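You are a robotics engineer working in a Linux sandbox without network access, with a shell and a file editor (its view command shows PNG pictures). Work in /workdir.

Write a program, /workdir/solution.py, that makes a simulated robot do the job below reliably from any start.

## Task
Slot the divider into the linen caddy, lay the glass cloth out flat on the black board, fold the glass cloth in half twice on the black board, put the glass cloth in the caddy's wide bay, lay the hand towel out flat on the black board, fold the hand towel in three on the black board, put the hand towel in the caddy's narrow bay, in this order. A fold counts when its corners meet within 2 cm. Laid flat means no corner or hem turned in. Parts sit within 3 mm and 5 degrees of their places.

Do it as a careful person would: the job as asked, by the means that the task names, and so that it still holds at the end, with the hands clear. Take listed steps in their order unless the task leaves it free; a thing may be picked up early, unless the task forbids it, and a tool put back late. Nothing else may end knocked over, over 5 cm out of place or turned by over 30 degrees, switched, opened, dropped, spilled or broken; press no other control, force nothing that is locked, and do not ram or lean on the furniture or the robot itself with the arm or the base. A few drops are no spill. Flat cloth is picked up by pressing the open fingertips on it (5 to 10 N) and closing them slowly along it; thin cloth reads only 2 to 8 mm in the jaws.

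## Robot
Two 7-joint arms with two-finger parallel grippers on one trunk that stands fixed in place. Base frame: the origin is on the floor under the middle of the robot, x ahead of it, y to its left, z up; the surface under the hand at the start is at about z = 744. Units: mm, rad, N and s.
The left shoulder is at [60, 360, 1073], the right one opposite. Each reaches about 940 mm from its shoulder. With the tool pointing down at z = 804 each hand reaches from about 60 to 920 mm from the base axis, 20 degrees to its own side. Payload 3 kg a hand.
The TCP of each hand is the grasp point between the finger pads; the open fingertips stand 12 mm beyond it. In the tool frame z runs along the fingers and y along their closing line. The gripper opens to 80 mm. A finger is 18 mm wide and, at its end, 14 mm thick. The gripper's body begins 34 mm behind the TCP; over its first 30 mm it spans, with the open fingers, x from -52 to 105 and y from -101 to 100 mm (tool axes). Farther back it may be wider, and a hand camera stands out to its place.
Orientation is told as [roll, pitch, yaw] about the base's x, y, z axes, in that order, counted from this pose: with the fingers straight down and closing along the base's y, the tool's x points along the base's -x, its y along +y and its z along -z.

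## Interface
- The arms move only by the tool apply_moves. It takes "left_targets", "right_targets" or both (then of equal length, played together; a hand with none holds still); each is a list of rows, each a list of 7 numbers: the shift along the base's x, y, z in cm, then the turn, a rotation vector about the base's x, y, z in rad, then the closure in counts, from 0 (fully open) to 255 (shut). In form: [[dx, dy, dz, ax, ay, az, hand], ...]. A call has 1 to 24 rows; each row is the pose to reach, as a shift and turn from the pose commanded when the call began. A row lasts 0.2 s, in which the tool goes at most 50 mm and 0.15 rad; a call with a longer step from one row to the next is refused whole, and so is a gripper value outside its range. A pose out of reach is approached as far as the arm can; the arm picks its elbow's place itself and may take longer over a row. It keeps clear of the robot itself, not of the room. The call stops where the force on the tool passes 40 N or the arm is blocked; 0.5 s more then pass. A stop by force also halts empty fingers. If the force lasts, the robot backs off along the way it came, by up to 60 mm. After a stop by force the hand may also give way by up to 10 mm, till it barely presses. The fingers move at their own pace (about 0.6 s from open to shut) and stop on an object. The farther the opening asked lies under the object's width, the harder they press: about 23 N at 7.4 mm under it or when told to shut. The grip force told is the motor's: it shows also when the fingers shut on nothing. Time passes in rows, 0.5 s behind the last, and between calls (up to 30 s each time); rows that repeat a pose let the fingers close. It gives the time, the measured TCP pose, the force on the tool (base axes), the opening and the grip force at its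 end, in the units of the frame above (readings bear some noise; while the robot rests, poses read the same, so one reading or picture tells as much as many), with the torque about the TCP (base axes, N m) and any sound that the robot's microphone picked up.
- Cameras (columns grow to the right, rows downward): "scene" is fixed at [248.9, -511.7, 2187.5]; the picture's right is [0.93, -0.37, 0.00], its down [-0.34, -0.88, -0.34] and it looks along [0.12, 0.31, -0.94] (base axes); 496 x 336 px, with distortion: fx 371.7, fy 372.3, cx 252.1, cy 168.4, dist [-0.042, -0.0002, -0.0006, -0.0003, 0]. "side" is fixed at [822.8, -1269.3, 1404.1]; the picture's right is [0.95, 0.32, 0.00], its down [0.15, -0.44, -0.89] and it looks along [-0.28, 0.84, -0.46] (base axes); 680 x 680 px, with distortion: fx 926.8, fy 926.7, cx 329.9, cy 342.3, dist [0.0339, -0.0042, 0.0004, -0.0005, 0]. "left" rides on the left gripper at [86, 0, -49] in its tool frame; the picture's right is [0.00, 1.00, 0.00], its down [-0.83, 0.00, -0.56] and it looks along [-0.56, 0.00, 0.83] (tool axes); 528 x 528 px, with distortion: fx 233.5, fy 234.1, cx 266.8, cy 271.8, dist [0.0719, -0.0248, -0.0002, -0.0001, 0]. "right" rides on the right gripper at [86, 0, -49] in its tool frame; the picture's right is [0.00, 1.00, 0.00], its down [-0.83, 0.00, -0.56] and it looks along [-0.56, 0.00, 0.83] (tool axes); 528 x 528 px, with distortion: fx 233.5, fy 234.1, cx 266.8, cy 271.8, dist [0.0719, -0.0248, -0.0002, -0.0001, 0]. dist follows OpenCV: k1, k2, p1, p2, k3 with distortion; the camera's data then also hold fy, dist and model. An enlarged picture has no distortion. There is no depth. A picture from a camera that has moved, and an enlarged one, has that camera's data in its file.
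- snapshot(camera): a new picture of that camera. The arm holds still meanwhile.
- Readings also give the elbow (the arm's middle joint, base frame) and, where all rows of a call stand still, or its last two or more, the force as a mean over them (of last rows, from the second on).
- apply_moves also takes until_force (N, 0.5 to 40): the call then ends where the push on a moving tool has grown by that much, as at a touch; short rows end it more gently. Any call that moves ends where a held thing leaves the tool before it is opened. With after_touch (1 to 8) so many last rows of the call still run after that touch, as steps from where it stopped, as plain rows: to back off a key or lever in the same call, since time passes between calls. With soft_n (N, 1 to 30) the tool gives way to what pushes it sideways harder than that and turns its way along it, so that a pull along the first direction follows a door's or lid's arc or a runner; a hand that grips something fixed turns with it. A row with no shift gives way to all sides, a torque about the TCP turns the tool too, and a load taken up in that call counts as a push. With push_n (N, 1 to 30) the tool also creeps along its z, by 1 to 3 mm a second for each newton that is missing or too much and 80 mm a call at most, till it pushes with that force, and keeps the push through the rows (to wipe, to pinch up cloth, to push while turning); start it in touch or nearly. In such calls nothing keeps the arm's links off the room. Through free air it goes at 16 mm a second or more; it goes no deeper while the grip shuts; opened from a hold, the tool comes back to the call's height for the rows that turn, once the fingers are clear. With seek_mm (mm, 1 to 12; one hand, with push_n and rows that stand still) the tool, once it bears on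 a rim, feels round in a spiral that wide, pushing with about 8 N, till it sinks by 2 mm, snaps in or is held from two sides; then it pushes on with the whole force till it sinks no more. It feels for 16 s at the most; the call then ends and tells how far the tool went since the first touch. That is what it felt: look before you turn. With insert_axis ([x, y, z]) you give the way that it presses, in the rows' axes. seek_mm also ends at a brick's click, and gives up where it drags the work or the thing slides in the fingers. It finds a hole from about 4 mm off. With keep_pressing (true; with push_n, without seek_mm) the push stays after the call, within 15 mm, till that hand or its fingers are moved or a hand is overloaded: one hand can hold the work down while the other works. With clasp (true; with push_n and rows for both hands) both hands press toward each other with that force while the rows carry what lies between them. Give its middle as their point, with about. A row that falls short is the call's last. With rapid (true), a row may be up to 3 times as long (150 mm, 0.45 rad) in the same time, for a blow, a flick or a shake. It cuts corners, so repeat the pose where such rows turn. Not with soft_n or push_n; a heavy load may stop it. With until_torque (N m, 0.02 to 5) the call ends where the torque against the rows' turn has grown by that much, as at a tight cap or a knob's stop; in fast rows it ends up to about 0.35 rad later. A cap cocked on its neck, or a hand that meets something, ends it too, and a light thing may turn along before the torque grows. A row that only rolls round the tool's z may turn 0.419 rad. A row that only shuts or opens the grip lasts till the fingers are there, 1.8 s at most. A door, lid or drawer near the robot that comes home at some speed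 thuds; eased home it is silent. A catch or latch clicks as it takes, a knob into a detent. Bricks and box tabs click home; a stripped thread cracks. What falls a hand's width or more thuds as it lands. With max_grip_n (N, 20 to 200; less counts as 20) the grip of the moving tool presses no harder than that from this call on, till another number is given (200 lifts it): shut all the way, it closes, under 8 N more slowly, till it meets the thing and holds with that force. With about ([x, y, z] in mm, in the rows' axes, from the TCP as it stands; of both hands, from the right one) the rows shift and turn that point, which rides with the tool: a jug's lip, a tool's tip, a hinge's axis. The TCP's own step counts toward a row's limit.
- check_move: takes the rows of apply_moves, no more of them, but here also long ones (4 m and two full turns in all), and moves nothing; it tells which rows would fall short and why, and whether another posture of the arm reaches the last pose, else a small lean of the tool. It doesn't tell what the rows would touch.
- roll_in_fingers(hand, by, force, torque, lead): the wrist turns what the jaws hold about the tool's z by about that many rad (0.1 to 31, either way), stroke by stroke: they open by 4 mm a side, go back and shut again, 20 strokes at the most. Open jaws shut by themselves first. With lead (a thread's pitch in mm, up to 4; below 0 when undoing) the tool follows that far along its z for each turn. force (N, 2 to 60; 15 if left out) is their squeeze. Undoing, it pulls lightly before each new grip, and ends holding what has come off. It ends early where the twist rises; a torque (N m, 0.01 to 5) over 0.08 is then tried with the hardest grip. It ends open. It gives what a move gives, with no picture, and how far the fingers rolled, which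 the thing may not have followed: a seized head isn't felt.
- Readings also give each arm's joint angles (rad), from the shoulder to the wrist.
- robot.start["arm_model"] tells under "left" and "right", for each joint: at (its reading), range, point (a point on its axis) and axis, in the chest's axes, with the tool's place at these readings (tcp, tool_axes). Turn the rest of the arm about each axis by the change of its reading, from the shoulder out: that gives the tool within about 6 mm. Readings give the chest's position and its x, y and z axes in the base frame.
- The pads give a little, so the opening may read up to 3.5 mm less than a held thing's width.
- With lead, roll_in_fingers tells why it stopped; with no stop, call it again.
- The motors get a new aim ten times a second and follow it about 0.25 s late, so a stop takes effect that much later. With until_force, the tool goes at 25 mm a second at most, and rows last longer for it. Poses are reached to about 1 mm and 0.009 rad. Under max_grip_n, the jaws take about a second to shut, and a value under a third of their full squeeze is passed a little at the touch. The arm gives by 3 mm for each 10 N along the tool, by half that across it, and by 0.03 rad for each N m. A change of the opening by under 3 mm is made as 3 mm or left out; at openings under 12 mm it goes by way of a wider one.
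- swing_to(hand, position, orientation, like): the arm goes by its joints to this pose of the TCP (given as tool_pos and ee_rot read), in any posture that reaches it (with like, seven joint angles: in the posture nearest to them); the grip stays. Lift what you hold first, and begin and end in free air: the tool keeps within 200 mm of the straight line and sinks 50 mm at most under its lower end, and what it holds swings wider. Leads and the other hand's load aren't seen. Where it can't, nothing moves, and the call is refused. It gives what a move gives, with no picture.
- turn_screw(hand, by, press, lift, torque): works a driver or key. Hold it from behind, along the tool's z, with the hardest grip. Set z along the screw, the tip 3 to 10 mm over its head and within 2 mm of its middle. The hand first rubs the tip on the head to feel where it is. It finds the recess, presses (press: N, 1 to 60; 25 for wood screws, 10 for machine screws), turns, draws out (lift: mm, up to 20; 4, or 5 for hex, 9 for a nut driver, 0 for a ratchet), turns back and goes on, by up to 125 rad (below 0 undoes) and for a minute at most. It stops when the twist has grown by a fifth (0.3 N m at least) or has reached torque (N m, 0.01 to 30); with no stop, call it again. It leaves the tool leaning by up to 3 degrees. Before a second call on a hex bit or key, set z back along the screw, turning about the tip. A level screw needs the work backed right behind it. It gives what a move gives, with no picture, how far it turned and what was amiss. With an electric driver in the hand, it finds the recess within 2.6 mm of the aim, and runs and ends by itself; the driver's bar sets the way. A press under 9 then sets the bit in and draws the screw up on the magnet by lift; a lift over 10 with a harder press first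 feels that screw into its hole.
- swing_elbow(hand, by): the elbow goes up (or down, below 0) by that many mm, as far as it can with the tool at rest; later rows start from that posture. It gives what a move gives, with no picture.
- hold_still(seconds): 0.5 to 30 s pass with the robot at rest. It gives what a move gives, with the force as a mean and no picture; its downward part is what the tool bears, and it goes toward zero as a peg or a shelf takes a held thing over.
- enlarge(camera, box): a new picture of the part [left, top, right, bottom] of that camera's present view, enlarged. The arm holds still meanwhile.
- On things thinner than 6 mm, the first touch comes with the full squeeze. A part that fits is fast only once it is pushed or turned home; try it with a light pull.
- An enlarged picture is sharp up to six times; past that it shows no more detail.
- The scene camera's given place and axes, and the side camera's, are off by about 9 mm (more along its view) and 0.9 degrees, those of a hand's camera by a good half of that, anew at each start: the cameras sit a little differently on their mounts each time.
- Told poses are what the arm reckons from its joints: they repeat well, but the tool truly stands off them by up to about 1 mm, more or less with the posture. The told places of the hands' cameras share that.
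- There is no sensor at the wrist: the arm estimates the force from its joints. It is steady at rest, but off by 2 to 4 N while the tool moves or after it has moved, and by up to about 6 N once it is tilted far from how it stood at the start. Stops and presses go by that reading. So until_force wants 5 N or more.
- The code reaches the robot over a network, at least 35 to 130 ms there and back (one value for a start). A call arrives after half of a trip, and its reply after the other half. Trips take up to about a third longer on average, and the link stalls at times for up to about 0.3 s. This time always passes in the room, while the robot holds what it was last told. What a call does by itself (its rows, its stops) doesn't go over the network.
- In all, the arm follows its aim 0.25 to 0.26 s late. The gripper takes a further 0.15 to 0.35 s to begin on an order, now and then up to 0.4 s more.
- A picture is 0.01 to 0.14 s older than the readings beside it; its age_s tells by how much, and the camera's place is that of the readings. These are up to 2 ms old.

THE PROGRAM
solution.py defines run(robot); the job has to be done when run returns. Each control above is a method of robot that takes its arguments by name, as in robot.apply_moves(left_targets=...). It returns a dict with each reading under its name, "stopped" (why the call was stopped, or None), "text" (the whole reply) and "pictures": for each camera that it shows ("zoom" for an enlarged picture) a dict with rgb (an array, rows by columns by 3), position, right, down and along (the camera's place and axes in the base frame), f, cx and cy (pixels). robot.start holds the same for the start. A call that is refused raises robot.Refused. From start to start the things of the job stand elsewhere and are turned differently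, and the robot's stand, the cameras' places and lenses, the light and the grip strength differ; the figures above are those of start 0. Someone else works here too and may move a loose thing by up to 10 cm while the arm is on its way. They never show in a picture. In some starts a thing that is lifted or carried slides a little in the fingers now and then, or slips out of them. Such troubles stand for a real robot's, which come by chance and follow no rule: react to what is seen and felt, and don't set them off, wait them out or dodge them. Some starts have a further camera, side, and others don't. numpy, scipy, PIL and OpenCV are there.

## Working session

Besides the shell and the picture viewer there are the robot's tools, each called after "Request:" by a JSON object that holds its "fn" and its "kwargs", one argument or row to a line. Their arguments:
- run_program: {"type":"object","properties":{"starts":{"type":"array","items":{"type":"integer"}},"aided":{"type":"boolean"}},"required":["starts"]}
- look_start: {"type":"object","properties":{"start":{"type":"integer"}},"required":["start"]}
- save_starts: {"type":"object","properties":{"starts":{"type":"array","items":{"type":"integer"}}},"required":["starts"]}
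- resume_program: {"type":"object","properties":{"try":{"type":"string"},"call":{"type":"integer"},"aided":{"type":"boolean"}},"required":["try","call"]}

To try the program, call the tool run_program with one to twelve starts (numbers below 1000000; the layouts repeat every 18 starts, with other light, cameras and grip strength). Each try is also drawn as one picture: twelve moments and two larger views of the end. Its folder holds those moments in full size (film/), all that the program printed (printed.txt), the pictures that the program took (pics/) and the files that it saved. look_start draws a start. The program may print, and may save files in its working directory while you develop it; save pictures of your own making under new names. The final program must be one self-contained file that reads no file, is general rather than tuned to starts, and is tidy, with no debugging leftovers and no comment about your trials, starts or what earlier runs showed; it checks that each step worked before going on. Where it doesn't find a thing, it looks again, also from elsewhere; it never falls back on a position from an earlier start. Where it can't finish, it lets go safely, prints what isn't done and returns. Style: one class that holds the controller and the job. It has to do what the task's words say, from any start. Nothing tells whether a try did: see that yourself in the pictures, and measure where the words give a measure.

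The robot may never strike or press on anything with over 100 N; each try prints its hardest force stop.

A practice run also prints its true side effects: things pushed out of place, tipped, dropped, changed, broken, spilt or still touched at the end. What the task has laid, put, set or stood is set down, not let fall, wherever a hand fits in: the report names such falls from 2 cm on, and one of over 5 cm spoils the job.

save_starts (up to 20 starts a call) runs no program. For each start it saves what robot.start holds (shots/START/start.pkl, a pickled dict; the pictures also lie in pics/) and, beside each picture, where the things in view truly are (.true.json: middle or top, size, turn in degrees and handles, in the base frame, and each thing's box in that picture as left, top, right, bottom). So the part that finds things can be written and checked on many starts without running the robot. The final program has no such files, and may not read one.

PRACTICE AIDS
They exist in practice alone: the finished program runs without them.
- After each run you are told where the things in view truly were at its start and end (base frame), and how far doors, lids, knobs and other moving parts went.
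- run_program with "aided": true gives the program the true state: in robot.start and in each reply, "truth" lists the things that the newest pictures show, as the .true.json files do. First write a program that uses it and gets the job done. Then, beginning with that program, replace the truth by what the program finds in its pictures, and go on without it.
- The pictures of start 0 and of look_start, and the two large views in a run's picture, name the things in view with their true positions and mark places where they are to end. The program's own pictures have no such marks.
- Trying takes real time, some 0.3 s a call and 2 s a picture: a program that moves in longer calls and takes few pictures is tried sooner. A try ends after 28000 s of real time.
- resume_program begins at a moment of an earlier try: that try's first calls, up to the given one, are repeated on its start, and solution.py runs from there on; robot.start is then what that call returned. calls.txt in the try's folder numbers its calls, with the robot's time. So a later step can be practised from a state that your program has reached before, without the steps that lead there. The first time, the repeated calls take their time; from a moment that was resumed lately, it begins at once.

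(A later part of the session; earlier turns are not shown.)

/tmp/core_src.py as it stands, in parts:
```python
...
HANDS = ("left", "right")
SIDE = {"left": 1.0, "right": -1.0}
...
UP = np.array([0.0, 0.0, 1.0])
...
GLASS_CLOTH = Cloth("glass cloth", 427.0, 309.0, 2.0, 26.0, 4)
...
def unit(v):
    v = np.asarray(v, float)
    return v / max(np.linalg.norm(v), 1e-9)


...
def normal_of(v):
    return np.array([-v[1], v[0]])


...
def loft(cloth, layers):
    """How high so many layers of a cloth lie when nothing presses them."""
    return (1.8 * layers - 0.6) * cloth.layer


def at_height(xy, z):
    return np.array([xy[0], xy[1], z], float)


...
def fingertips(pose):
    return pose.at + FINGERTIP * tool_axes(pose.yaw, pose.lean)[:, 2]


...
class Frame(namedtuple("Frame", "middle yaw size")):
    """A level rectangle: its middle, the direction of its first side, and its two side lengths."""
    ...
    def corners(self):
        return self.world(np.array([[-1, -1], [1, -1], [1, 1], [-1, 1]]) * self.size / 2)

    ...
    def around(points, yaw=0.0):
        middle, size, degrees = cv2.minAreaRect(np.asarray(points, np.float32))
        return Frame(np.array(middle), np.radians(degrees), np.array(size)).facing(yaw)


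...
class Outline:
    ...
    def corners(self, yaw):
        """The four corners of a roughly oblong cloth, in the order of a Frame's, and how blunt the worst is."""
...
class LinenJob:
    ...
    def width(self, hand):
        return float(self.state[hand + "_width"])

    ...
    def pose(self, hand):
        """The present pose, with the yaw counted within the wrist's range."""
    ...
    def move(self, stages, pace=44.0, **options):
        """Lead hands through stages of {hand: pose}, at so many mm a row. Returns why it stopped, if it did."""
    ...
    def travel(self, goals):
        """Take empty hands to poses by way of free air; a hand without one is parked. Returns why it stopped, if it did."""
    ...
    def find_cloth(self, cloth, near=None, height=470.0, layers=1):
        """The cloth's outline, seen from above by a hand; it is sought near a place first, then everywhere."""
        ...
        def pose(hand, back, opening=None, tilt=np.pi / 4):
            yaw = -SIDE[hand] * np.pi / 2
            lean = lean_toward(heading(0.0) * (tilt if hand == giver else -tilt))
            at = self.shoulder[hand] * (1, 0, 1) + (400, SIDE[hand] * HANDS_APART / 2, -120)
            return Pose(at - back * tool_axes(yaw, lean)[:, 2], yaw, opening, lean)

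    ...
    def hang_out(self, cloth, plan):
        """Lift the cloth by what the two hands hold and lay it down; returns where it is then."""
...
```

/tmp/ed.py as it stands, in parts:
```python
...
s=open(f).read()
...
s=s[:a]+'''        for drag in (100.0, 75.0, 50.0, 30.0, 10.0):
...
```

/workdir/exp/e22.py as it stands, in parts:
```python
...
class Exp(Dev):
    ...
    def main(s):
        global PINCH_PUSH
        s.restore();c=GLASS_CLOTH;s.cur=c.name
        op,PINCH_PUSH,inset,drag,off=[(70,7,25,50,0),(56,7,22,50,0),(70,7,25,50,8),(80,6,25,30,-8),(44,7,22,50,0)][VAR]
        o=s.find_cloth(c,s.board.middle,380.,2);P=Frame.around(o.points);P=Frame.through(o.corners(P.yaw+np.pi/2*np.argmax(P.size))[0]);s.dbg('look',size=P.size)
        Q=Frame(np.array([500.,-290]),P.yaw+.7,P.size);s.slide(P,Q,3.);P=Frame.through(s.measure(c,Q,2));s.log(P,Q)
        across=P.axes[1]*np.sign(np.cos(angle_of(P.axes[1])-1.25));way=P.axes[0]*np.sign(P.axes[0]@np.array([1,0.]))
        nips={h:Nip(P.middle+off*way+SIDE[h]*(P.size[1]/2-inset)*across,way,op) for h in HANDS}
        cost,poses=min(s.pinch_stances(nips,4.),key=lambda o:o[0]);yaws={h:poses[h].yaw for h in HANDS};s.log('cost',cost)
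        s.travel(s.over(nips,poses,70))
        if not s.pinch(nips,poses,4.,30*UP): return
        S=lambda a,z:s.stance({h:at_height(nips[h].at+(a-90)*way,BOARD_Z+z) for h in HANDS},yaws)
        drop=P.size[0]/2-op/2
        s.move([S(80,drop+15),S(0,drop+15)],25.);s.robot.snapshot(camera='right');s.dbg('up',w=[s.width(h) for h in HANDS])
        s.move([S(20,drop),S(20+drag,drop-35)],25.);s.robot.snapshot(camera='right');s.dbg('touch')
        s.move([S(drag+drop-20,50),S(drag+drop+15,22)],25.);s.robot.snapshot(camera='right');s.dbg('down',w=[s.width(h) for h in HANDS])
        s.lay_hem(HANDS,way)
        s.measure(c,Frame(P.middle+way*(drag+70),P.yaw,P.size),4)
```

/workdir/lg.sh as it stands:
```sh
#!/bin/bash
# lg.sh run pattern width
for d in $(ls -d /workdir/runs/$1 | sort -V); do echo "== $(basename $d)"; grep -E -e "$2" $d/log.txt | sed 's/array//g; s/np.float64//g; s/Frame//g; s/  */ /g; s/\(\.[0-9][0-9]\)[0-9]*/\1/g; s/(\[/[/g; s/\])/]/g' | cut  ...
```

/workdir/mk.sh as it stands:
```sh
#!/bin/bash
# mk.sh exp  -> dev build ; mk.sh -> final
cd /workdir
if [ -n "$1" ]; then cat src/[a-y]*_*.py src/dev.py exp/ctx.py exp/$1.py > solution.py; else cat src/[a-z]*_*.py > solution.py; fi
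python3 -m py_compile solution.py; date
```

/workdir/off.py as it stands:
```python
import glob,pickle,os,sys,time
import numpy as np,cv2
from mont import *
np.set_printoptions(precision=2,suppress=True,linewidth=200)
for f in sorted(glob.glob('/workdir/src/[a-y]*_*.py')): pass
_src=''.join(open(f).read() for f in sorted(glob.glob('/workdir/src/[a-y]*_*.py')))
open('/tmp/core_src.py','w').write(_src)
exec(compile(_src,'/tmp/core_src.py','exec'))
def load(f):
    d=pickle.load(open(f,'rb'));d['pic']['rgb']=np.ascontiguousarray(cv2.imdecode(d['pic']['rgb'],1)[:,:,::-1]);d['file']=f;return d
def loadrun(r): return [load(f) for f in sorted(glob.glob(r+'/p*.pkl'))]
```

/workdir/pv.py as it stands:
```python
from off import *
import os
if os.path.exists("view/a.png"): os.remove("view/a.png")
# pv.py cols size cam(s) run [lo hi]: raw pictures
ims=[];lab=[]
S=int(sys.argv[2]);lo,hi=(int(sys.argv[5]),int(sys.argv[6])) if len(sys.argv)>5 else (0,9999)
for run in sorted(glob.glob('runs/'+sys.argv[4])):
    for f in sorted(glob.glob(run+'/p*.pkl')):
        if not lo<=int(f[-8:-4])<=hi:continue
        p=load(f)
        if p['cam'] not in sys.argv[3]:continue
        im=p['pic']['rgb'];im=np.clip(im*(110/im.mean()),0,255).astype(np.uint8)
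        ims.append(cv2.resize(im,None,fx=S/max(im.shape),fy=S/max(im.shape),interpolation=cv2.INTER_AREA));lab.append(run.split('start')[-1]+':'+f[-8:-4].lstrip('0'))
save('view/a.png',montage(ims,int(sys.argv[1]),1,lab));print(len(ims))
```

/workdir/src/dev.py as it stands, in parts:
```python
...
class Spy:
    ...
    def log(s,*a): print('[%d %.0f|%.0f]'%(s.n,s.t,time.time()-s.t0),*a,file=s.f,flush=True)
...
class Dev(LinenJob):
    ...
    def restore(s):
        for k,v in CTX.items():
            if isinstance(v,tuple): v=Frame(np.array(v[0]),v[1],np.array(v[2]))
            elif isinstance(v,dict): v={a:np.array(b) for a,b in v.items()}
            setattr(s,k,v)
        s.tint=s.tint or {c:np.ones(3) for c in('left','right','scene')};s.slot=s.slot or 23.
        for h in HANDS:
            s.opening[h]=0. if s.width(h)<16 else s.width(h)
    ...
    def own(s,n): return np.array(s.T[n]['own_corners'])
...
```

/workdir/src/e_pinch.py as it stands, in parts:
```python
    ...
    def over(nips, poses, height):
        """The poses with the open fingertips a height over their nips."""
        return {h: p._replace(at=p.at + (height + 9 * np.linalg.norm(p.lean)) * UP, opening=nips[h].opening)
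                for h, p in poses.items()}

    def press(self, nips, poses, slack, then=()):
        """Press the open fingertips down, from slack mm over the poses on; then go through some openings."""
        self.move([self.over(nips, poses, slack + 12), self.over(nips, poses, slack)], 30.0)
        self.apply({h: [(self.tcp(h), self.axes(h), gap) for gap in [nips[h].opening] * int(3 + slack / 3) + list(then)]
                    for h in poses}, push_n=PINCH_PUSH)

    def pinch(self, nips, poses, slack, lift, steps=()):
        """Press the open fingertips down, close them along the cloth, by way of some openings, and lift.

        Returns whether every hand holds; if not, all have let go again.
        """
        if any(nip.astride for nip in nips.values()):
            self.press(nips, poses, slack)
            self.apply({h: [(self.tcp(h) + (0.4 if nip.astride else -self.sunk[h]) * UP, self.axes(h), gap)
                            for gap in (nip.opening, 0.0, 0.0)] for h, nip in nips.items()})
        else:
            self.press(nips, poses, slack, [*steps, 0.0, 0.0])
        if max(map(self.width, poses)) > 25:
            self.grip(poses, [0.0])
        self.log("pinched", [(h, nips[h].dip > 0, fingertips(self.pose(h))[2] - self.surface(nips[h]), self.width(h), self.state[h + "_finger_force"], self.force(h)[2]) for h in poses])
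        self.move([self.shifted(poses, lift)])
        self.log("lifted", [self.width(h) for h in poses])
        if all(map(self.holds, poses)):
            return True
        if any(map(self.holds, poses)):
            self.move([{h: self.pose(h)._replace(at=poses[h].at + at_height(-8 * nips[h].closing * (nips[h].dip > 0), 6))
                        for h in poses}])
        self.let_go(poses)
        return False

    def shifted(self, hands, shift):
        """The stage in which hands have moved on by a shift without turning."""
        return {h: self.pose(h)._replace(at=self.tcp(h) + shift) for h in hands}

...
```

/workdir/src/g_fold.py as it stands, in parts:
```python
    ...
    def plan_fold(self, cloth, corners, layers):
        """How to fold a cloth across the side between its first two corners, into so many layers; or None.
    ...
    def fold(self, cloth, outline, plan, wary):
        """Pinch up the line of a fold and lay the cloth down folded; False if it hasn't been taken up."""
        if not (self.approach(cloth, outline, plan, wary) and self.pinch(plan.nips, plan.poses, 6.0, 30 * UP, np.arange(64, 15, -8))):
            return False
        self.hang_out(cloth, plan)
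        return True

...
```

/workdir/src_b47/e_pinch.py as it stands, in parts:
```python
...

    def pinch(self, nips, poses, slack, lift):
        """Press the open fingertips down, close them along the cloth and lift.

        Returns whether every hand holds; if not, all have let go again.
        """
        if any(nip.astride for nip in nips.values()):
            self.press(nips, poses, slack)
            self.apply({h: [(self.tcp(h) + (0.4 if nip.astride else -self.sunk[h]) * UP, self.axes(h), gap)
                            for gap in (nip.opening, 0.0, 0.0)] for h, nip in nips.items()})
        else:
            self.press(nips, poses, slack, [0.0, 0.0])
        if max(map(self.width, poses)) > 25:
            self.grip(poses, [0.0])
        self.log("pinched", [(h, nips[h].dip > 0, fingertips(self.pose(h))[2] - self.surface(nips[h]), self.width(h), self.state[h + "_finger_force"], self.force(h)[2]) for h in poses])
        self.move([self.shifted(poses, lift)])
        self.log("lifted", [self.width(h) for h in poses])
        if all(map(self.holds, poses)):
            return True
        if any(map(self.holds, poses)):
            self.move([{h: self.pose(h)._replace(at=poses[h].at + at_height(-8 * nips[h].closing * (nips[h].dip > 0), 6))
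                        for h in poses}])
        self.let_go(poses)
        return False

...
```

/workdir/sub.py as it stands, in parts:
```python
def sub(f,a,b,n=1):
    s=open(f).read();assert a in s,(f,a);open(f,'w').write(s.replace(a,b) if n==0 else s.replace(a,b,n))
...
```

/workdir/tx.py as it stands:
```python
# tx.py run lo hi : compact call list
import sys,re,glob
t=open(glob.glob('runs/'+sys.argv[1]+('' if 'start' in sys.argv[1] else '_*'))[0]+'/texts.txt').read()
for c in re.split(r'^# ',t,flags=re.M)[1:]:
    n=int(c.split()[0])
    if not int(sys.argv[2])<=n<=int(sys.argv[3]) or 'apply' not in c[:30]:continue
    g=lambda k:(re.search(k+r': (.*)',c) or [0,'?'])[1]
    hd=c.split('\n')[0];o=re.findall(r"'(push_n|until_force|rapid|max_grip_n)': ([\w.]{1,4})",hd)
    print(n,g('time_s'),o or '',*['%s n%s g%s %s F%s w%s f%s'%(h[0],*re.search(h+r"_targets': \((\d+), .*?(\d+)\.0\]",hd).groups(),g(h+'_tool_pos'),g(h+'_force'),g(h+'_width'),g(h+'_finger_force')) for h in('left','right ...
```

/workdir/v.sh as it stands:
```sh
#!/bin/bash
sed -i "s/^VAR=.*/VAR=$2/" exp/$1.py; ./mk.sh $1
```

View /workdir/view/a.png

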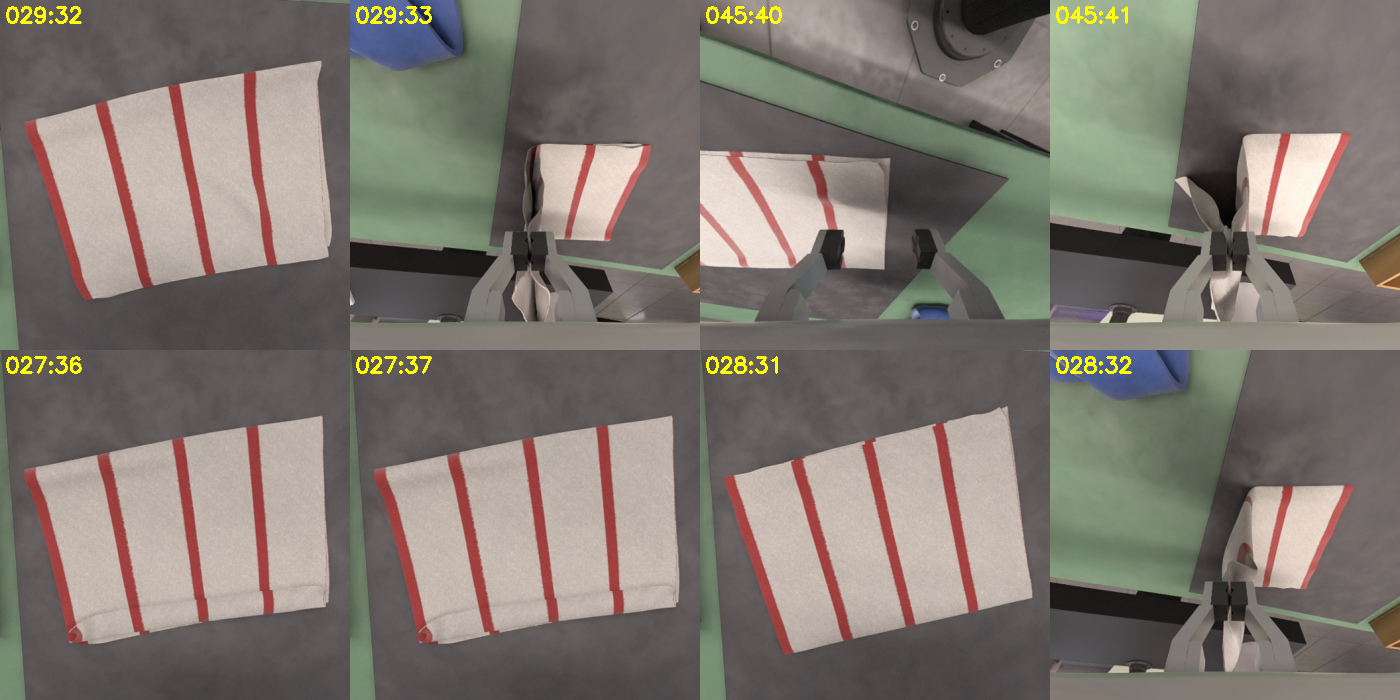

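```bash
cd /workdir && cat > /tmp/p.py <<'E'
from sub import *
sub('src/e_pinch.py','''    def pinch(self, nips, poses, slack, lift, steps=()):
        """Press the open fingertips down, close them along the cloth, by way of some openings, and lift.
''','''    def pinch(self, nips, poses, slack, lift):
        """Press the open fingertips down, close them along the cloth and lift.
''')
sub('src/e_pinch.py','self.press(nips, poses, slack, [*steps, 0.0, 0.0])','self.press(nips, poses, slack, [0.0, 0.0])')
sub('src/g_fold.py','self.pinch(plan.nips, plan.poses, 6.0, 30 * UP, np.arange(64, 15, -8)))','self.pinch(plan.nips, plan.poses, 6.0, 30 * UP))')
E
PYTHONPATH=. python3 /tmp/p.py && echo APPLIED
cat > exp/e24.py <<'E'
VAR=0
class Exp(Dev):
    sidepics=('taut','laid');tries=1;rounds=1;leeway=800
    def rel(s,tag,P=None):
        P=P or {h:fingertips(s.pose(h)) for h in HANDS};ac=unit((P['left']-P['right'])[:2]);out=[]
        for p in s.own(s.cur):
            h='left' if (p-(P['left']+P['right'])/2)[:2]@ac>0 else 'right';d=p-P[h];a=-d[:2]@normal_of(ac)
            out.append('%s%+4.0f/%3.0f'%(h[0],np.hypot(a,d[2]) if tag=='hang' else a,SIDE[h]*d[:2]@ac))
        s.log('REL %6s'%tag,*out,'w',[(s.width(h),s.state[h+'_finger_force']) for h in HANDS])
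    def lay_hem(s,*a): s.dbg('laid');s.rel('laid');super().lay_hem(*a);s.rel('free')
    def dbg(s,tag,**k):
        if tag=='taut':s.rel('hang')
        super().dbg(tag,**k)
    def seq(s,c,plan,order,op,rows):
        nips={h:n._replace(opening=op) for h,n in plan.nips.items()};P={h:at_height(n.at,744) for h,n in nips.items()}
        s.travel(s.over(nips,plan.poses,40));s.rel('before',P)
        for h in order:
            s.press({h:nips[h]},{h:plan.poses[h]},6.,rows);s.rel(h,P)
        s.move([s.shifted(HANDS,30*UP)]);s.rel('lift');s.hang_out(c,plan)
    def main(s):
        global CREASE_INSET
        s.restore();c=GLASS_CLOTH;s.robot.snapshot(camera='scene');own=s.own(c.name)
        op,off,CREASE_INSET,hemfirst,rows=[(56,3,30,0,[0,0]),(56,3,30,1,[0,0]),(44,3,30,0,[0,0]),(44,6,25,1,[0,0]),(56,7,25,0,[0,0,14,0,0])][VAR%10]
        s.more=off-.5*loft(c,4)
        o=s.find_cloth(c,np.array(s.T[c.name]['middle'][:2]),380.,2);fr=Frame.around(o.points);cs=o.corners(fr.yaw+np.pi/2*np.argmax(fr.size))[0]
        plan=s.plan_fold(c,cs,4);s.log('REL cost',plan.cost)
        order=sorted(HANDS,key=lambda h:np.linalg.norm(plan.nips[h].at-own.mean(0)[:2]),reverse=not hemfirst)
        s.seq(c,plan,order,op,rows)
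E
./v.sh e24 0; sed -n '173,176p' runs/049*/calls.txt
```

```text
APPLIED
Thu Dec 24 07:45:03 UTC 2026
173 301.9 s snapshot
174 302.2 s enlarge
175 306.1 s apply_moves
176 306.1 s snapshot
```

Request:
{"fn": "resume_program", "kwargs": {
  "try": "049_start27",
  "call": 174,
  "aided": true
}}

```text
start 27: the program ran to its end; ended at 302 s after 1 calls; force stops 0; side effects: none; picture: runs/057_start27/film.png
truly, at the start (base frame, mm): divider middle [741.0, -730.0, 766.0], turned 18.0 degrees; glass cloth middle [471.0, 39.0, 774.0], its own corners [[492.0, 18.0, 741.0], [493.0, -76.0, 757.0], [534.0, 0.0, 755.0], [405.0, 177.0, 741.0]], 16% lying open; black board top [575.0, -322.0, 744.0], turned -90.0 degrees; caddy's wide bay top [480.0, -836.0, 746.0], turned -90.0 degrees; hand towel middle [689.0, 56.0, 761.0], its own corners [[715.0, 52.0, 743.0], [744.0, -43.0, 765.0], [772.0, 33.0, 761.0], [710.0, 181.0, 746.0]], 31% lying open; caddy's narrow bay top [480.0, -651.0, 746.0], turned -90.0 degrees; linen caddy middle [480.0, -755.0, 767.0], turned -90.0 degrees
truly, at the end (base frame, mm): divider middle [479.0, -733.0, 772.0], turned 90.0 degrees; glass cloth middle [550.0, -307.0, 746.0], its own corners [[676.0, -445.0, 745.0], [375.0, -367.0, 747.0], [372.0, -370.0, 749.0], [677.0, -443.0, 752.0]], 50% lying open; black board top [575.0, -322.0, 744.0], turned -90.0 degrees; caddy's wide bay top [478.0, -836.0, 746.0], turned -90.0 degrees; hand towel middle [689.0, 56.0, 761.0], its own corners [[715.0, 52.0, 743.0], [744.0, -43.0, 765.0], [772.0, 33.0, 761.0], [710.0, 181.0, 746.0]], 31% lying open; caddy's narrow bay top [478.0, -651.0, 746.0], turned -90.0 degrees
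```

```bash
cd /workdir; ./lg.sh '057*' 'REL|Error|line' 220
```

```text
== 057_start27
 File "solution.py", line 1852, in run
 File "solution.py", line 1887, in main
KeyError: 'middle'
```

```bash
cd /workdir && sed -i "s/np.array(s.T\[c.name\]\['middle'\]\[:2\])/s.board.middle-[30,0]/" exp/e24.py; ./v.sh e24 0
```

```text
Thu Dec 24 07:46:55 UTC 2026
```

Request:
{"fn": "resume_program", "kwargs": {
  "try": "049_start27",
  "call": 174,
  "aided": true
}}

```text
start 27: the program ran to its end; ended at 333 s after 21 calls; force stops 0; side effects: none; picture: runs/058_start27/film.png
truly, at the start (base frame, mm): divider middle [741.0, -730.0, 766.0], turned 18.0 degrees; glass cloth middle [471.0, 39.0, 774.0], its own corners [[492.0, 18.0, 741.0], [493.0, -76.0, 757.0], [534.0, 0.0, 755.0], [405.0, 177.0, 741.0]], 16% lying open; black board top [575.0, -322.0, 744.0], turned -90.0 degrees; caddy's wide bay top [480.0, -836.0, 746.0], turned -90.0 degrees; hand towel middle [689.0, 56.0, 761.0], its own corners [[715.0, 52.0, 743.0], [744.0, -43.0, 765.0], [772.0, 33.0, 761.0], [710.0, 181.0, 746.0]], 31% lying open; caddy's narrow bay top [480.0, -651.0, 746.0], turned -90.0 degrees; linen caddy middle [480.0, -755.0, 767.0], turned -90.0 degrees
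truly, at the end (base frame, mm): divider middle [479.0, -733.0, 772.0], turned 90.0 degrees; glass cloth middle [545.0, -268.0, 749.0], its own corners [[464.0, -358.0, 747.0], [462.0, -376.0, 750.0], [476.0, -390.0, 746.0], [472.0, -342.0, 745.0]], 28% lying open; black board top [575.0, -322.0, 744.0], turned -90.0 degrees; caddy's wide bay top [478.0, -836.0, 746.0], turned -90.0 degrees; hand towel middle [689.0, 56.0, 761.0], its own corners [[715.0, 52.0, 743.0], [744.0, -43.0, 765.0], [772.0, 33.0, 761.0], [710.0, 181.0, 746.0]], 31% lying open; caddy's narrow bay top [478.0, -651.0, 746.0], turned -90.0 degrees
```

```bash
cd /workdir && ./v.sh e24 3
```

```text
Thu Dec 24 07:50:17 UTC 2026
```

Request:
{"fn": "resume_program", "kwargs": {
  "try": "049_start27",
  "call": 174,
  "aided": true
}}

```text
start 27: the program ran to its end; ended at 330 s after 17 calls; force stops 0; side effects: none; picture: runs/059_start27/film.png
truly, at the start (base frame, mm): divider middle [741.0, -730.0, 766.0], turned 18.0 degrees; glass cloth middle [471.0, 39.0, 774.0], its own corners [[492.0, 18.0, 741.0], [493.0, -76.0, 757.0], [534.0, 0.0, 755.0], [405.0, 177.0, 741.0]], 16% lying open; black board top [575.0, -322.0, 744.0], turned -90.0 degrees; caddy's wide bay top [480.0, -836.0, 746.0], turned -90.0 degrees; hand towel middle [689.0, 56.0, 761.0], its own corners [[715.0, 52.0, 743.0], [744.0, -43.0, 765.0], [772.0, 33.0, 761.0], [710.0, 181.0, 746.0]], 31% lying open; caddy's narrow bay top [480.0, -651.0, 746.0], turned -90.0 degrees; linen caddy middle [480.0, -755.0, 767.0], turned -90.0 degrees
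truly, at the end (base frame, mm): divider middle [479.0, -733.0, 772.0], turned 90.0 degrees; glass cloth middle [547.0, -317.0, 748.0], its own corners [[648.0, -456.0, 745.0], [396.0, -392.0, 748.0], [398.0, -398.0, 749.0], [646.0, -454.0, 751.0]], 46% lying open; black board top [575.0, -322.0, 744.0], turned -90.0 degrees; caddy's wide bay top [478.0, -836.0, 746.0], turned -90.0 degrees; hand towel middle [689.0, 56.0, 761.0], its own corners [[715.0, 52.0, 743.0], [744.0, -43.0, 765.0], [772.0, 33.0, 761.0], [710.0, 181.0, 746.0]], 31% lying open; caddy's narrow bay top [478.0, -651.0, 746.0], turned -90.0 degrees; linen caddy middle [478.0, -755.0, 767.0], turned -90.0 degrees
```

```bash
cd /workdir; ./lg.sh '05[89]*' 'REL|Error|line' 220; python3 pv.py 6 235 side '05[89]*'
```

```text
== 058_start27
[6 304|6] REL cost 0.98
[7 310|11] REL before r+158/ 29 r-153/ 29 r-155/ 32 r+159/ 27 w [(55.6, 0.1), (56.0, 0.0)]
[9 315|27] REL left r+159/ 9 r-152/ 15 r-154/ 19 r+159/ 7 w [(3.8, 39.0), (56.0, 0.1)]
[11 321|52] REL right r+141/ 21 r-130/ 29 r-122/ 37 r+141/ 19 w [(3.8, 38.3), (3.8, 41.7)]
[12 322|60] REL lift r+135/ 22 r-124/ 34 r-116/ 42 r+134/ 18 w [(3.8, 38.6), (3.8, 42.2)]
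[13 325|76] REL hang r+147/ 13 r+142/ 23 r+124/ 43 r+144/ -2 w [(3.8, 38.6), (3.8, 42.4)]
[17 328|107] REL laid r-130/ 9 r-134/ 29 r-119/ 45 r-120/ -7 w [(3.8, 38.6), (3.8, 42.3)]
[21 333|133] REL free r-152/ 9 r-155/ 27 r-142/ 41 r-144/ -7 w [(19.9, 0.0), (19.6, 0.0)]
== 059_start27
[6 305|10] REL cost 0.84
[8 314|24] REL before r+161/ 24 r-150/ 23 r-152/ 27 r+161/ 21 w [(43.8, 0.0), (44.1, 0.0)]
[10 322|57] REL right r+144/ 36 r-130/ 37 r-130/ 42 r+143/ 34 w [(43.8, 0.1), (7.3, 8.0)]
[12 324|68] REL left r+144/ 36 r-130/ 37 r-130/ 42 r+143/ 34 w [(43.8, 0.0), (7.3, 7.6)]
[13 326|74] REL lift r+137/ 42 r-132/ 38 r-129/ 44 r+134/ 41 w [(0.0, 32.4), (2.4, 42.1)]
3
```

```bash
cd /workdir && awk '/^# 12 /,/^# 13 /' runs/059*/texts.txt | grep -vE "joint|chest|elbow|^T " | cut -c1-300; grep STOP runs/059*/log.txt; python3 tx.py 058 7 13; python3 pv.py 2 680 side '058*' 15 99
```

```text
# 12 apply_moves {'push_n': 7.0, 'left_targets': (7, [0.0, 0.0, 0.0, 0.0, 0.0, 0.0, 255.0])} 
 time_s: 324.2
left_tool_pos: [565.0, -232.6, 792.7]
left_ee_rot: [0.002, 0.0, -1.845]
left_force: [-1.3, -0.4, -1.4]
left_mean force: [-0.93, -0.48, 0.05]
left_ft_torque: [0.0, -0.06, 0.15]
left_width: 43.8
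left_finger_force: 0.0
left hand out of reach, approached as far as the arm can: row 3 (row 3: the arm would meet the robot's body; short by 0.0 mm and 0.0 rad)
right_tool_pos: [526.8, -381.0, 758.9]
right_ee_rot: [-0.007, -0.004, 1.293]
right_force: [-1.0, -0.1, 7.6]
right_mean force: [-0.92, -0.05, 6.99]
right_ft_torque: [0.02, -0.07, -0.01]
right_width: 7.3
right_finger_force: 7.6
stops so far: 1, the hardest at 40 N
# 13 apply_moves {'left_targets': (1, [-0.0, 0.0, 3.21, -0.0, 0.0, 0.0, 255.0]), 'right_targets': (1, [-0.0, -0.0, 3.21, 0.0, -0.0, 0.0, 255.0])} 
7 310.2 [('rapid', 'True')] l n11 g77 [565.9, -237.2, 800.5] F[-0.3, -0.5, -0.1] w55.6 f0.1 r n11 g77 [529.0, -379.2, 801.9] F[-1.3, 0.5, -1.1] w56.0 f0.0 
8 311.2  l n2 g77 [565.9, -238.1, 767.2] F[-1.6, 0.3, 0.2] w55.6 f0.0 
9 315.2 [('push_n', '7.0')] l n7 g255 [567.1, -240.3, 759.0] F[-2.1, -0.7, 7.3] w3.8 f39.0 
10 316.8  r n2 g77 [530.0, -378.5, 766.5] F[-1.6, -0.9, 1.1] w56.0 f0.1 
11 321.1 [('push_n', '7.0')] r n7 g255 [531.0, -377.3, 759.4] F[-0.9, -0.7, 7.2] w3.8 f41.7 
12 322.1  l n1 g255 [565.6, -239.0, 786.9] F[-0.5, -0.5, 0.3] w3.8 f38.6 r n1 g255 [529.6, -377.5, 788.2] F[-0.3, -1.7, 1.0] w3.8 f42.2 
13 325.2  l n9 g255 [312.6, -208.6, 913.8] F[0.7, -0.9, 0.1] w3.8 f38.6 r n9 g255 [322.0, -358.1, 913.9] F[-1.0, 1.1, -0.9] w3.8 f42.4 
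2
```

View /workdir/view/a.png

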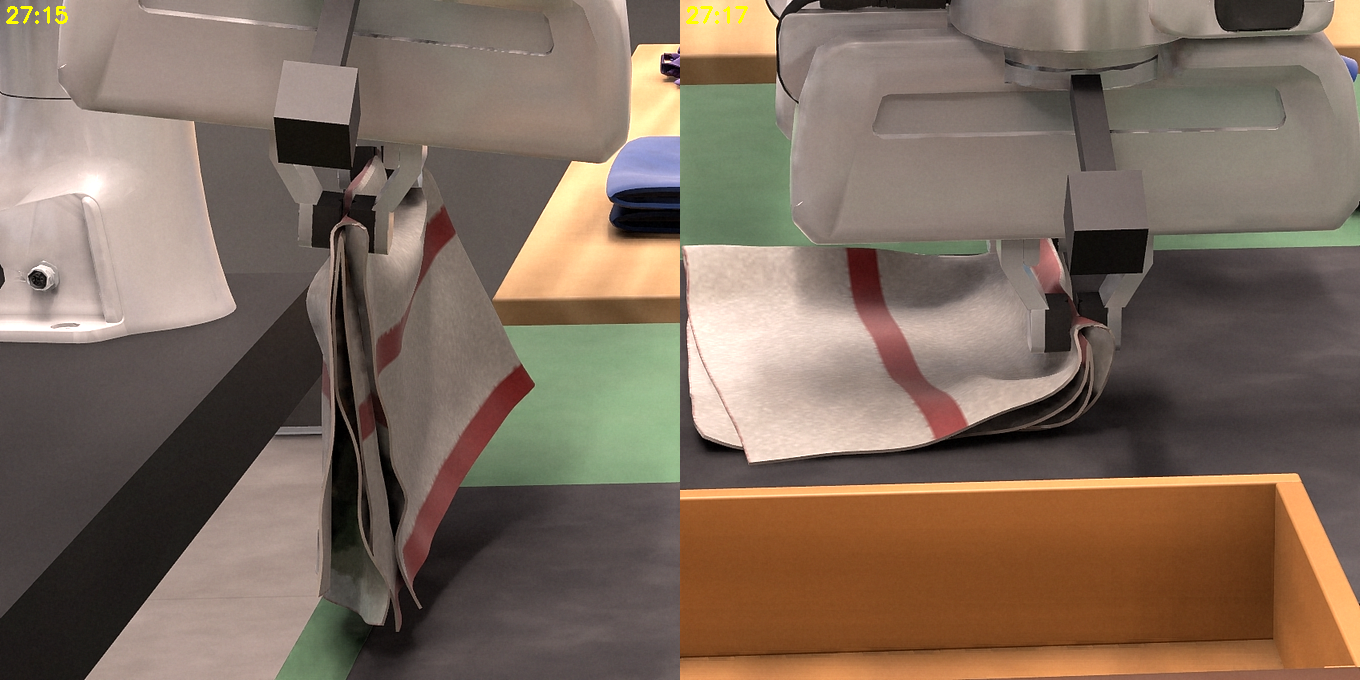

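```bash
cd /workdir && awk '/^# 6 /,/^# 12 /' runs/059*/texts.txt | grep -E "^#|left_(joint|elbow|tool|ee)|reach" | cut -c1-200; python3 - <<'E'
s=open('exp/e24.py').read()
s=s.replace("s.board.middle-[30,0]","np.array([500.,-290])").replace("[(56,3,30,0,[0,0]),(56,3,30,1,[0,0]),(44,3,30,0,[0,0]),(44,6,25,1,[0,0]),(56,7,25,0,[0,0,14,0,0])]","[(60,7,25,0,[0,0]),(60,7,25,1,[0,0]),(70,7,25,2,[0,0]),(50,7,25,2,[0,0]),(70,7,25,0,[0,0,14,0,0])]")
s=s.replace("""            s.press({h:nips[h]},{h:plan.poses[h]},6.,rows);s.rel(h,P)""","""            hs=HANDS if h=='both' else [h];s.press({h:nips[h] for h in hs},{h:plan.poses[h] for h in hs},6.,rows);s.rel(h,P)""").replace("s.seq(c,plan,order,","s.seq(c,plan,['both'] if hemfirst==2 else order,")
open('exp/e24.py','w').write(s)
E
./v.sh e24 0
```

```text
# 6 enlarge {'camera': 'right', 'box': [173, 79, 374, 322]} 
# 7 apply_moves {'rapid': True, 'left_targets': (11, [21.14, -86.56, -28.02, -0.01, 0.0, -1.84, 115.0]), 'right_targets': (11, [-7.99, -8.16, -29.93, 0.24, -0.28, 1.17, 115.0])} 
left_tool_pos: [564.1, -232.5, 868.4]
left_ee_rot: [-0.004, -0.002, -1.845]
left_joint angles: [0.415, 1.201, 0.885, 0.995, -0.853, 1.269, -0.682]
left_elbow: [321.0, 174.8, 1139.0]
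left hand out of reach, approached as far as the arm can: row 11 (row 11: the arm would meet the other arm; short by 69.0 mm and 0.0 rad)
# 8 apply_moves {'rapid': True, 'left_targets': (1, [0.06, -0.04, -6.84, 0.0, -0.0, -0.0, 115.0]), 'right_targets': (1, [-0.02, -0.07, 0.02, 0.0, -0.0, -0.0, 115.0])} 
left_tool_pos: [565.0, -232.5, 800.6]
left_ee_rot: [0.0, 0.0, -1.845]
left_joint angles: [0.321, 1.552, 1.344, 0.932, -1.419, 1.4, -0.607]
left_elbow: [335.0, 184.1, 1060.0]
# 9 apply_moves {'right_targets': (2, [0.02, -0.01, -3.41, 0.0, -0.0, -0.0, 115.0])} 
left_tool_pos: [564.8, -232.8, 800.8]
left_ee_rot: [0.002, 0.0, -1.845]
left_joint angles: [0.321, 1.552, 1.344, 0.932, -1.419, 1.4, -0.606]
left_elbow: [335.0, 184.1, 1060.0]
# 10 apply_moves {'push_n': 7.0, 'right_targets': (7, [0.0, 0.0, 0.0, 0.0, 0.0, 0.0, 255.0])} 
left_tool_pos: [564.7, -232.6, 800.8]
left_ee_rot: [0.0, 0.0, -1.845]
left_joint angles: [0.321, 1.552, 1.344, 0.932, -1.419, 1.4, -0.606]
left_elbow: [335.0, 184.1, 1060.0]
# 11 apply_moves {'left_targets': (2, [-0.0, -0.03, -3.48, 0.0, 0.0, -0.0, 115.0])} 
left_tool_pos: [564.6, -232.6, 799.8]
left_ee_rot: [0.002, 0.0, -1.845]
left_joint angles: [0.323, 1.553, 1.342, 0.932, -1.419, 1.398, -0.606]
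left_elbow: [335.0, 184.1, 1060.0]
left hand out of reach, approached as far as the arm can: row 1 (row 1: the arm would meet the other arm; short by 21.0 mm and 0.0 rad)
# 12 apply_moves {'push_n': 7.0, 'left_targets': (7, [0.0, 0.0, 0.0, 0.0, 0.0, 0.0, 255.0])} 
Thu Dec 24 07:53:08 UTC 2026
```

Request:
{"fn": "resume_program", "kwargs": {
  "try": "045_start27",
  "call": 170,
  "aided": true
}}

```text
start 27: the program ran to its end; ended at 282 s after 4 calls; force stops 0; side effects: none; picture: runs/060_start27/film.png
truly, at the start (base frame, mm): divider middle [741.0, -730.0, 766.0], turned 18.0 degrees; glass cloth middle [471.0, 39.0, 774.0], its own corners [[492.0, 18.0, 741.0], [493.0, -76.0, 757.0], [534.0, 0.0, 755.0], [405.0, 177.0, 741.0]], 16% lying open; black board top [575.0, -322.0, 744.0], turned -90.0 degrees; caddy's wide bay top [480.0, -836.0, 746.0], turned -90.0 degrees; hand towel middle [689.0, 56.0, 761.0], its own corners [[715.0, 52.0, 743.0], [744.0, -43.0, 765.0], [772.0, 33.0, 761.0], [710.0, 181.0, 746.0]], 31% lying open; caddy's narrow bay top [480.0, -651.0, 746.0], turned -90.0 degrees; linen caddy middle [480.0, -755.0, 767.0], turned -90.0 degrees
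truly, at the end (base frame, mm): divider middle [479.0, -733.0, 772.0], turned 90.0 degrees; glass cloth middle [475.0, -349.0, 746.0], its own corners [[421.0, -528.0, 749.0], [333.0, -237.0, 754.0], [328.0, -226.0, 746.0], [420.0, -529.0, 747.0]], 51% lying open; black board top [575.0, -322.0, 744.0], turned -90.0 degrees; caddy's wide bay top [478.0, -836.0, 746.0], turned -90.0 degrees; hand towel middle [689.0, 56.0, 761.0], its own corners [[715.0, 52.0, 743.0], [744.0, -43.0, 765.0], [772.0, 33.0, 761.0], [710.0, 181.0, 746.0]], 31% lying open; caddy's narrow bay top [478.0, -651.0, 746.0], turned -90.0 degrees
```

```bash
cd /workdir && ./v.sh e24 2
```

```text
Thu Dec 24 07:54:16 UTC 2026
```

Request:
{"fn": "resume_program", "kwargs": {
  "try": "045_start27",
  "call": 170,
  "aided": true
}}

```text
start 27: the program ran to its end; ended at 283 s after 4 calls; force stops 0; side effects: none; picture: runs/061_start27/film.png
truly, at the start (base frame, mm): divider middle [741.0, -730.0, 766.0], turned 18.0 degrees; glass cloth middle [471.0, 39.0, 774.0], its own corners [[492.0, 18.0, 741.0], [493.0, -76.0, 757.0], [534.0, 0.0, 755.0], [405.0, 177.0, 741.0]], 16% lying open; black board top [575.0, -322.0, 744.0], turned -90.0 degrees; caddy's wide bay top [480.0, -836.0, 746.0], turned -90.0 degrees; hand towel middle [689.0, 56.0, 761.0], its own corners [[715.0, 52.0, 743.0], [744.0, -43.0, 765.0], [772.0, 33.0, 761.0], [710.0, 181.0, 746.0]], 31% lying open; caddy's narrow bay top [480.0, -651.0, 746.0], turned -90.0 degrees; linen caddy middle [480.0, -755.0, 767.0], turned -90.0 degrees
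truly, at the end (base frame, mm): divider middle [479.0, -733.0, 772.0], turned 90.0 degrees; glass cloth middle [475.0, -349.0, 746.0], its own corners [[421.0, -528.0, 749.0], [333.0, -237.0, 754.0], [328.0, -226.0, 746.0], [420.0, -529.0, 747.0]], 51% lying open; black board top [575.0, -322.0, 744.0], turned -90.0 degrees; caddy's wide bay top [478.0, -836.0, 746.0], turned -90.0 degrees; hand towel middle [689.0, 56.0, 761.0], its own corners [[715.0, 52.0, 743.0], [744.0, -43.0, 765.0], [772.0, 33.0, 761.0], [710.0, 181.0, 746.0]], 31% lying open; caddy's narrow bay top [478.0, -651.0, 746.0], turned -90.0 degrees
```

```bash
cd /workdir; ./lg.sh '06[01]*' 'REL|Error|line' 220; python3 pv.py 4 350 side '06[01]*' 13 99
```

```text
== 060_start27
 File "solution.py", line 1852, in run
 File "solution.py", line 1888, in main
 plan=s.plan_fold(c,cs,4);s.log('REL cost',plan.cost)
AttributeError: 'NoneType' object has no attribute 'cost'
== 061_start27
 File "solution.py", line 1852, in run
 File "solution.py", line 1888, in main
 plan=s.plan_fold(c,cs,4);s.log('REL cost',plan.cost)
AttributeError: 'NoneType' object has no attribute 'cost'Traceback (most recent call last):
  File "/workdir/pv.py", line 14, in <module>
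    save('view/a.png',montage(ims,int(sys.argv[1]),1,lab));print(len(ims))
                      ~~~~~~~^^^^^^^^^^^^^^^^^^^^^^^^^^^^
  File "/workdir/mont.py", line 3, in montage
    h=max(i.shape[0] for i in ims);w=max(i.shape[1] for i in ims)
ValueError: max() iterable argument is empty
```

```bash
cd /workdir && sed -n '182,187p' runs/047*/calls.txt; ./v.sh e24 0
```

```text
182 294.4 s snapshot
183 294.7 s enlarge
184 298.7 s apply_moves
185 301.6 s apply_moves
186 308.2 s apply_moves
187 309.0 s apply_moves
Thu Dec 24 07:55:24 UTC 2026
```

Request:
{"fn": "resume_program", "kwargs": {
  "try": "047_start27",
  "call": 183,
  "aided": true
}}

```text
start 27: the program ran to its end; ended at 329 s after 21 calls; force stops 0; side effects: none; picture: runs/062_start27/film.png
truly, at the start (base frame, mm): divider middle [741.0, -730.0, 766.0], turned 18.0 degrees; glass cloth middle [471.0, 39.0, 774.0], its own corners [[492.0, 18.0, 741.0], [493.0, -76.0, 757.0], [534.0, 0.0, 755.0], [405.0, 177.0, 741.0]], 16% lying open; black board top [575.0, -322.0, 744.0], turned -90.0 degrees; caddy's wide bay top [480.0, -836.0, 746.0], turned -90.0 degrees; hand towel middle [689.0, 56.0, 761.0], its own corners [[715.0, 52.0, 743.0], [744.0, -43.0, 765.0], [772.0, 33.0, 761.0], [710.0, 181.0, 746.0]], 31% lying open; caddy's narrow bay top [480.0, -651.0, 746.0], turned -90.0 degrees; linen caddy middle [480.0, -755.0, 767.0], turned -90.0 degrees
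truly, at the end (base frame, mm): divider middle [479.0, -733.0, 772.0], turned 90.0 degrees; glass cloth middle [541.0, -283.0, 748.0], its own corners [[486.0, -394.0, 747.0], [492.0, -389.0, 758.0], [469.0, -386.0, 751.0], [468.0, -395.0, 745.0]], 27% lying open; black board top [575.0, -322.0, 744.0], turned -90.0 degrees; caddy's wide bay top [478.0, -836.0, 746.0], turned -90.0 degrees; hand towel middle [689.0, 56.0, 761.0], its own corners [[715.0, 52.0, 743.0], [744.0, -43.0, 765.0], [772.0, 33.0, 761.0], [710.0, 181.0, 746.0]], 31% lying open; caddy's narrow bay top [478.0, -651.0, 746.0], turned -90.0 degrees; linen caddy middle [478.0, -755.0, 767.0], turned -90.0 degrees
```

```bash
cd /workdir && ./v.sh e24 2
```

```text
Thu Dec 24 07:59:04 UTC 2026
```

Request:
{"fn": "resume_program", "kwargs": {
  "try": "047_start27",
  "call": 183,
  "aided": true
}}

```text
start 27: the program ran to its end; ended at 320 s after 19 calls; force stops 0; side effects: none; picture: runs/063_start27/film.png
truly, at the start (base frame, mm): divider middle [741.0, -730.0, 766.0], turned 18.0 degrees; glass cloth middle [471.0, 39.0, 774.0], its own corners [[492.0, 18.0, 741.0], [493.0, -76.0, 757.0], [534.0, 0.0, 755.0], [405.0, 177.0, 741.0]], 16% lying open; black board top [575.0, -322.0, 744.0], turned -90.0 degrees; caddy's wide bay top [480.0, -836.0, 746.0], turned -90.0 degrees; hand towel middle [689.0, 56.0, 761.0], its own corners [[715.0, 52.0, 743.0], [744.0, -43.0, 765.0], [772.0, 33.0, 761.0], [710.0, 181.0, 746.0]], 31% lying open; caddy's narrow bay top [480.0, -651.0, 746.0], turned -90.0 degrees; linen caddy middle [480.0, -755.0, 767.0], turned -90.0 degrees
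truly, at the end (base frame, mm): divider middle [479.0, -733.0, 772.0], turned 90.0 degrees; glass cloth middle [542.0, -277.0, 748.0], its own corners [[478.0, -385.0, 746.0], [483.0, -377.0, 759.0], [458.0, -379.0, 748.0], [465.0, -383.0, 745.0]], 27% lying open; black board top [575.0, -322.0, 744.0], turned -90.0 degrees; caddy's wide bay top [478.0, -836.0, 746.0], turned -90.0 degrees; hand towel middle [689.0, 56.0, 761.0], its own corners [[715.0, 52.0, 743.0], [744.0, -43.0, 765.0], [772.0, 33.0, 761.0], [710.0, 181.0, 746.0]], 31% lying open; caddy's narrow bay top [478.0, -651.0, 746.0], turned -90.0 degrees; linen caddy middle [478.0, -755.0, 767.0], turned -90.0 degrees
```

```bash
cd /workdir; ./lg.sh '06[23]*' 'REL|Error|line' 220; python3 pv.py 4 350 side '06[23]*' 13 99
```

```text
== 062_start27
[6 297|9] REL cost 0.73
[7 301|15] REL before r+162/ 26 r-140/ 26 r-152/ 27 r+162/ 27 w [(59.8, 0.1), (59.8, 0.1)]
[9 309|41] REL left r+161/ 8 r-139/ 7 r-151/ 7 r+162/ 10 w [(4.2, 14.0), (59.8, 0.0)]
[11 315|61] REL right r+144/ 21 r-112/ 20 r-126/ 23 r+145/ 23 w [(3.8, 14.1), (10.5, 39.2)]
[12 316|65] REL lift r+123/ 28 r-108/ 21 r-125/ 23 r+126/ 30 w [(3.8, 13.7), (6.6, 22.0)]
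[13 319|79] REL hang r+134/ 27 r+117/ 20 r+141/ 16 r+144/ 26 w [(3.8, 14.1), (4.2, 11.9)]
[17 324|107] REL laid r-108/ 31 r-101/ 25 r-125/ 21 r-126/ 30 w [(3.8, 13.9), (4.2, 12.3)]
[21 329|130] REL free r-132/ 32 r-126/ 27 r-148/ 23 r-150/ 32 w [(19.9, 0.0), (20.3, 0.0)]
== 063_start27
[6 297|9] REL cost 0.76
[7 301|14] REL before r+161/ 27 r-141/ 26 r-153/ 27 r+162/ 28 w [(70.0, 0.1), (69.6, 0.0)]
[9 308|44] REL both r+140/ 24 r-112/ 27 r-130/ 26 r+141/ 26 w [(7.7, 31.9), (8.0, 41.4)]
[10 309|49] REL lift r+131/ 29 r-114/ 21 r-132/ 21 r+132/ 31 w [(6.3, 24.9), (7.0, 35.6)]
[11 311|70] REL hang r+141/ 20 r+115/ 16 r+150/ 14 r+146/ 19 w [(3.8, 14.2), (7.3, 36.4)]
[15 315|107] REL laid r-115/ 23 r-114/ 14 r-138/ 14 r-129/ 20 w [(3.8, 14.7), (7.3, 36.3)]
[19 320|127] REL free r-139/ 24 r-134/ 16 r-159/ 17 r-152/ 21 w [(22.8, 0.0), (23.1, 0.0)]
5
```

```bash
cd /workdir && cat > /tmp/q.py <<'E'
import re,json,glob,numpy as np
np.set_printoptions(precision=0,suppress=True,linewidth=200)
for run,n in(('022_start27',159),('026_start27',30),('027_start27',34),('028_start27',29),('029_start27',30),('045_start27',38)):
    B={}
    for blk in re.split(r'^# ',open('runs/'+run+'/texts.txt').read(),flags=re.M)[1:]:
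        g=lambda k:(lambda m:json.loads(m.group(1)) if m else None)(re.search(k+r':? (\[.*\]|[-\d.]+)',blk))
        B[int(blk.split()[0])]=dict(G=np.array(g('T glass cloth')),**{h[0]+k[0]:g(h+'_'+k) for h in('left','right') for k in('tool_pos','ee_rot','width')})
    h=min('lr',key=lambda h:np.linalg.norm(B[n-1]['G']-B[n][h+'t'],axis=1).min());t=np.array(B[n][h+'t']);y=B[n][h+'e'][2];c=np.array([-np.sin(y),np.cos(y)]);c*=np.sign((B[n]['G'].mean(0)-t)[:2]@c)
    ix=np.argsort(np.linalg.norm(B[n-1]['G']-t,axis=1))[:2];ix=sorted(ix,key=lambda i:B[n-1]['G'][i,2])
    print(run,h,'open',B[n-1][h+'w'],'w',B[n][h+'w'],B[n+1][h+'w'],'tip z %.1f'%(t[2]-756),*[' | '+' '.join('%+3.0f^%2.0f'%((B[k]['G'][i]-t)[:2]@c,B[k]['G'][i,2]-744) for k in(n-1,n,n+1)) for i in ix])
E
python3 /tmp/q.py
```

```text
022_start27 l open 45.8 w 2.4 2.1 tip z 2.7  |  -4^ 4  +1^13  +6^36  |  -3^ 7  +1^ 1  +6^24
026_start27 r open 45.8 w 3.1 3.1 tip z 3.1  |  -8^ 2  -0^11  +9^34  |  -3^ 8  -1^19  +8^42
027_start27 l open 45.8 w 2.4 2.4 tip z 5.2  |  -8^ 1 -19^ 1 -22^ 1  |  -3^15  -0^23  +5^45
028_start27 r open 45.8 w 2.4 2.4 tip z 2.7  |  -9^ 2  -0^11  +9^34  |  +3^11  +0^14  +9^37
029_start27 l open 46.5 w 2.4 2.4 tip z 2.4  | -10^ 2  -1^ 1  +7^23  |  -7^ 6  -1^15  +6^38
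045_start27 r open 45.8 w 1.8 1.8 tip z 2.5  | -10^ 2  -7^ 1 -35^ 2  |  +2^10  -0^23  +8^47
```

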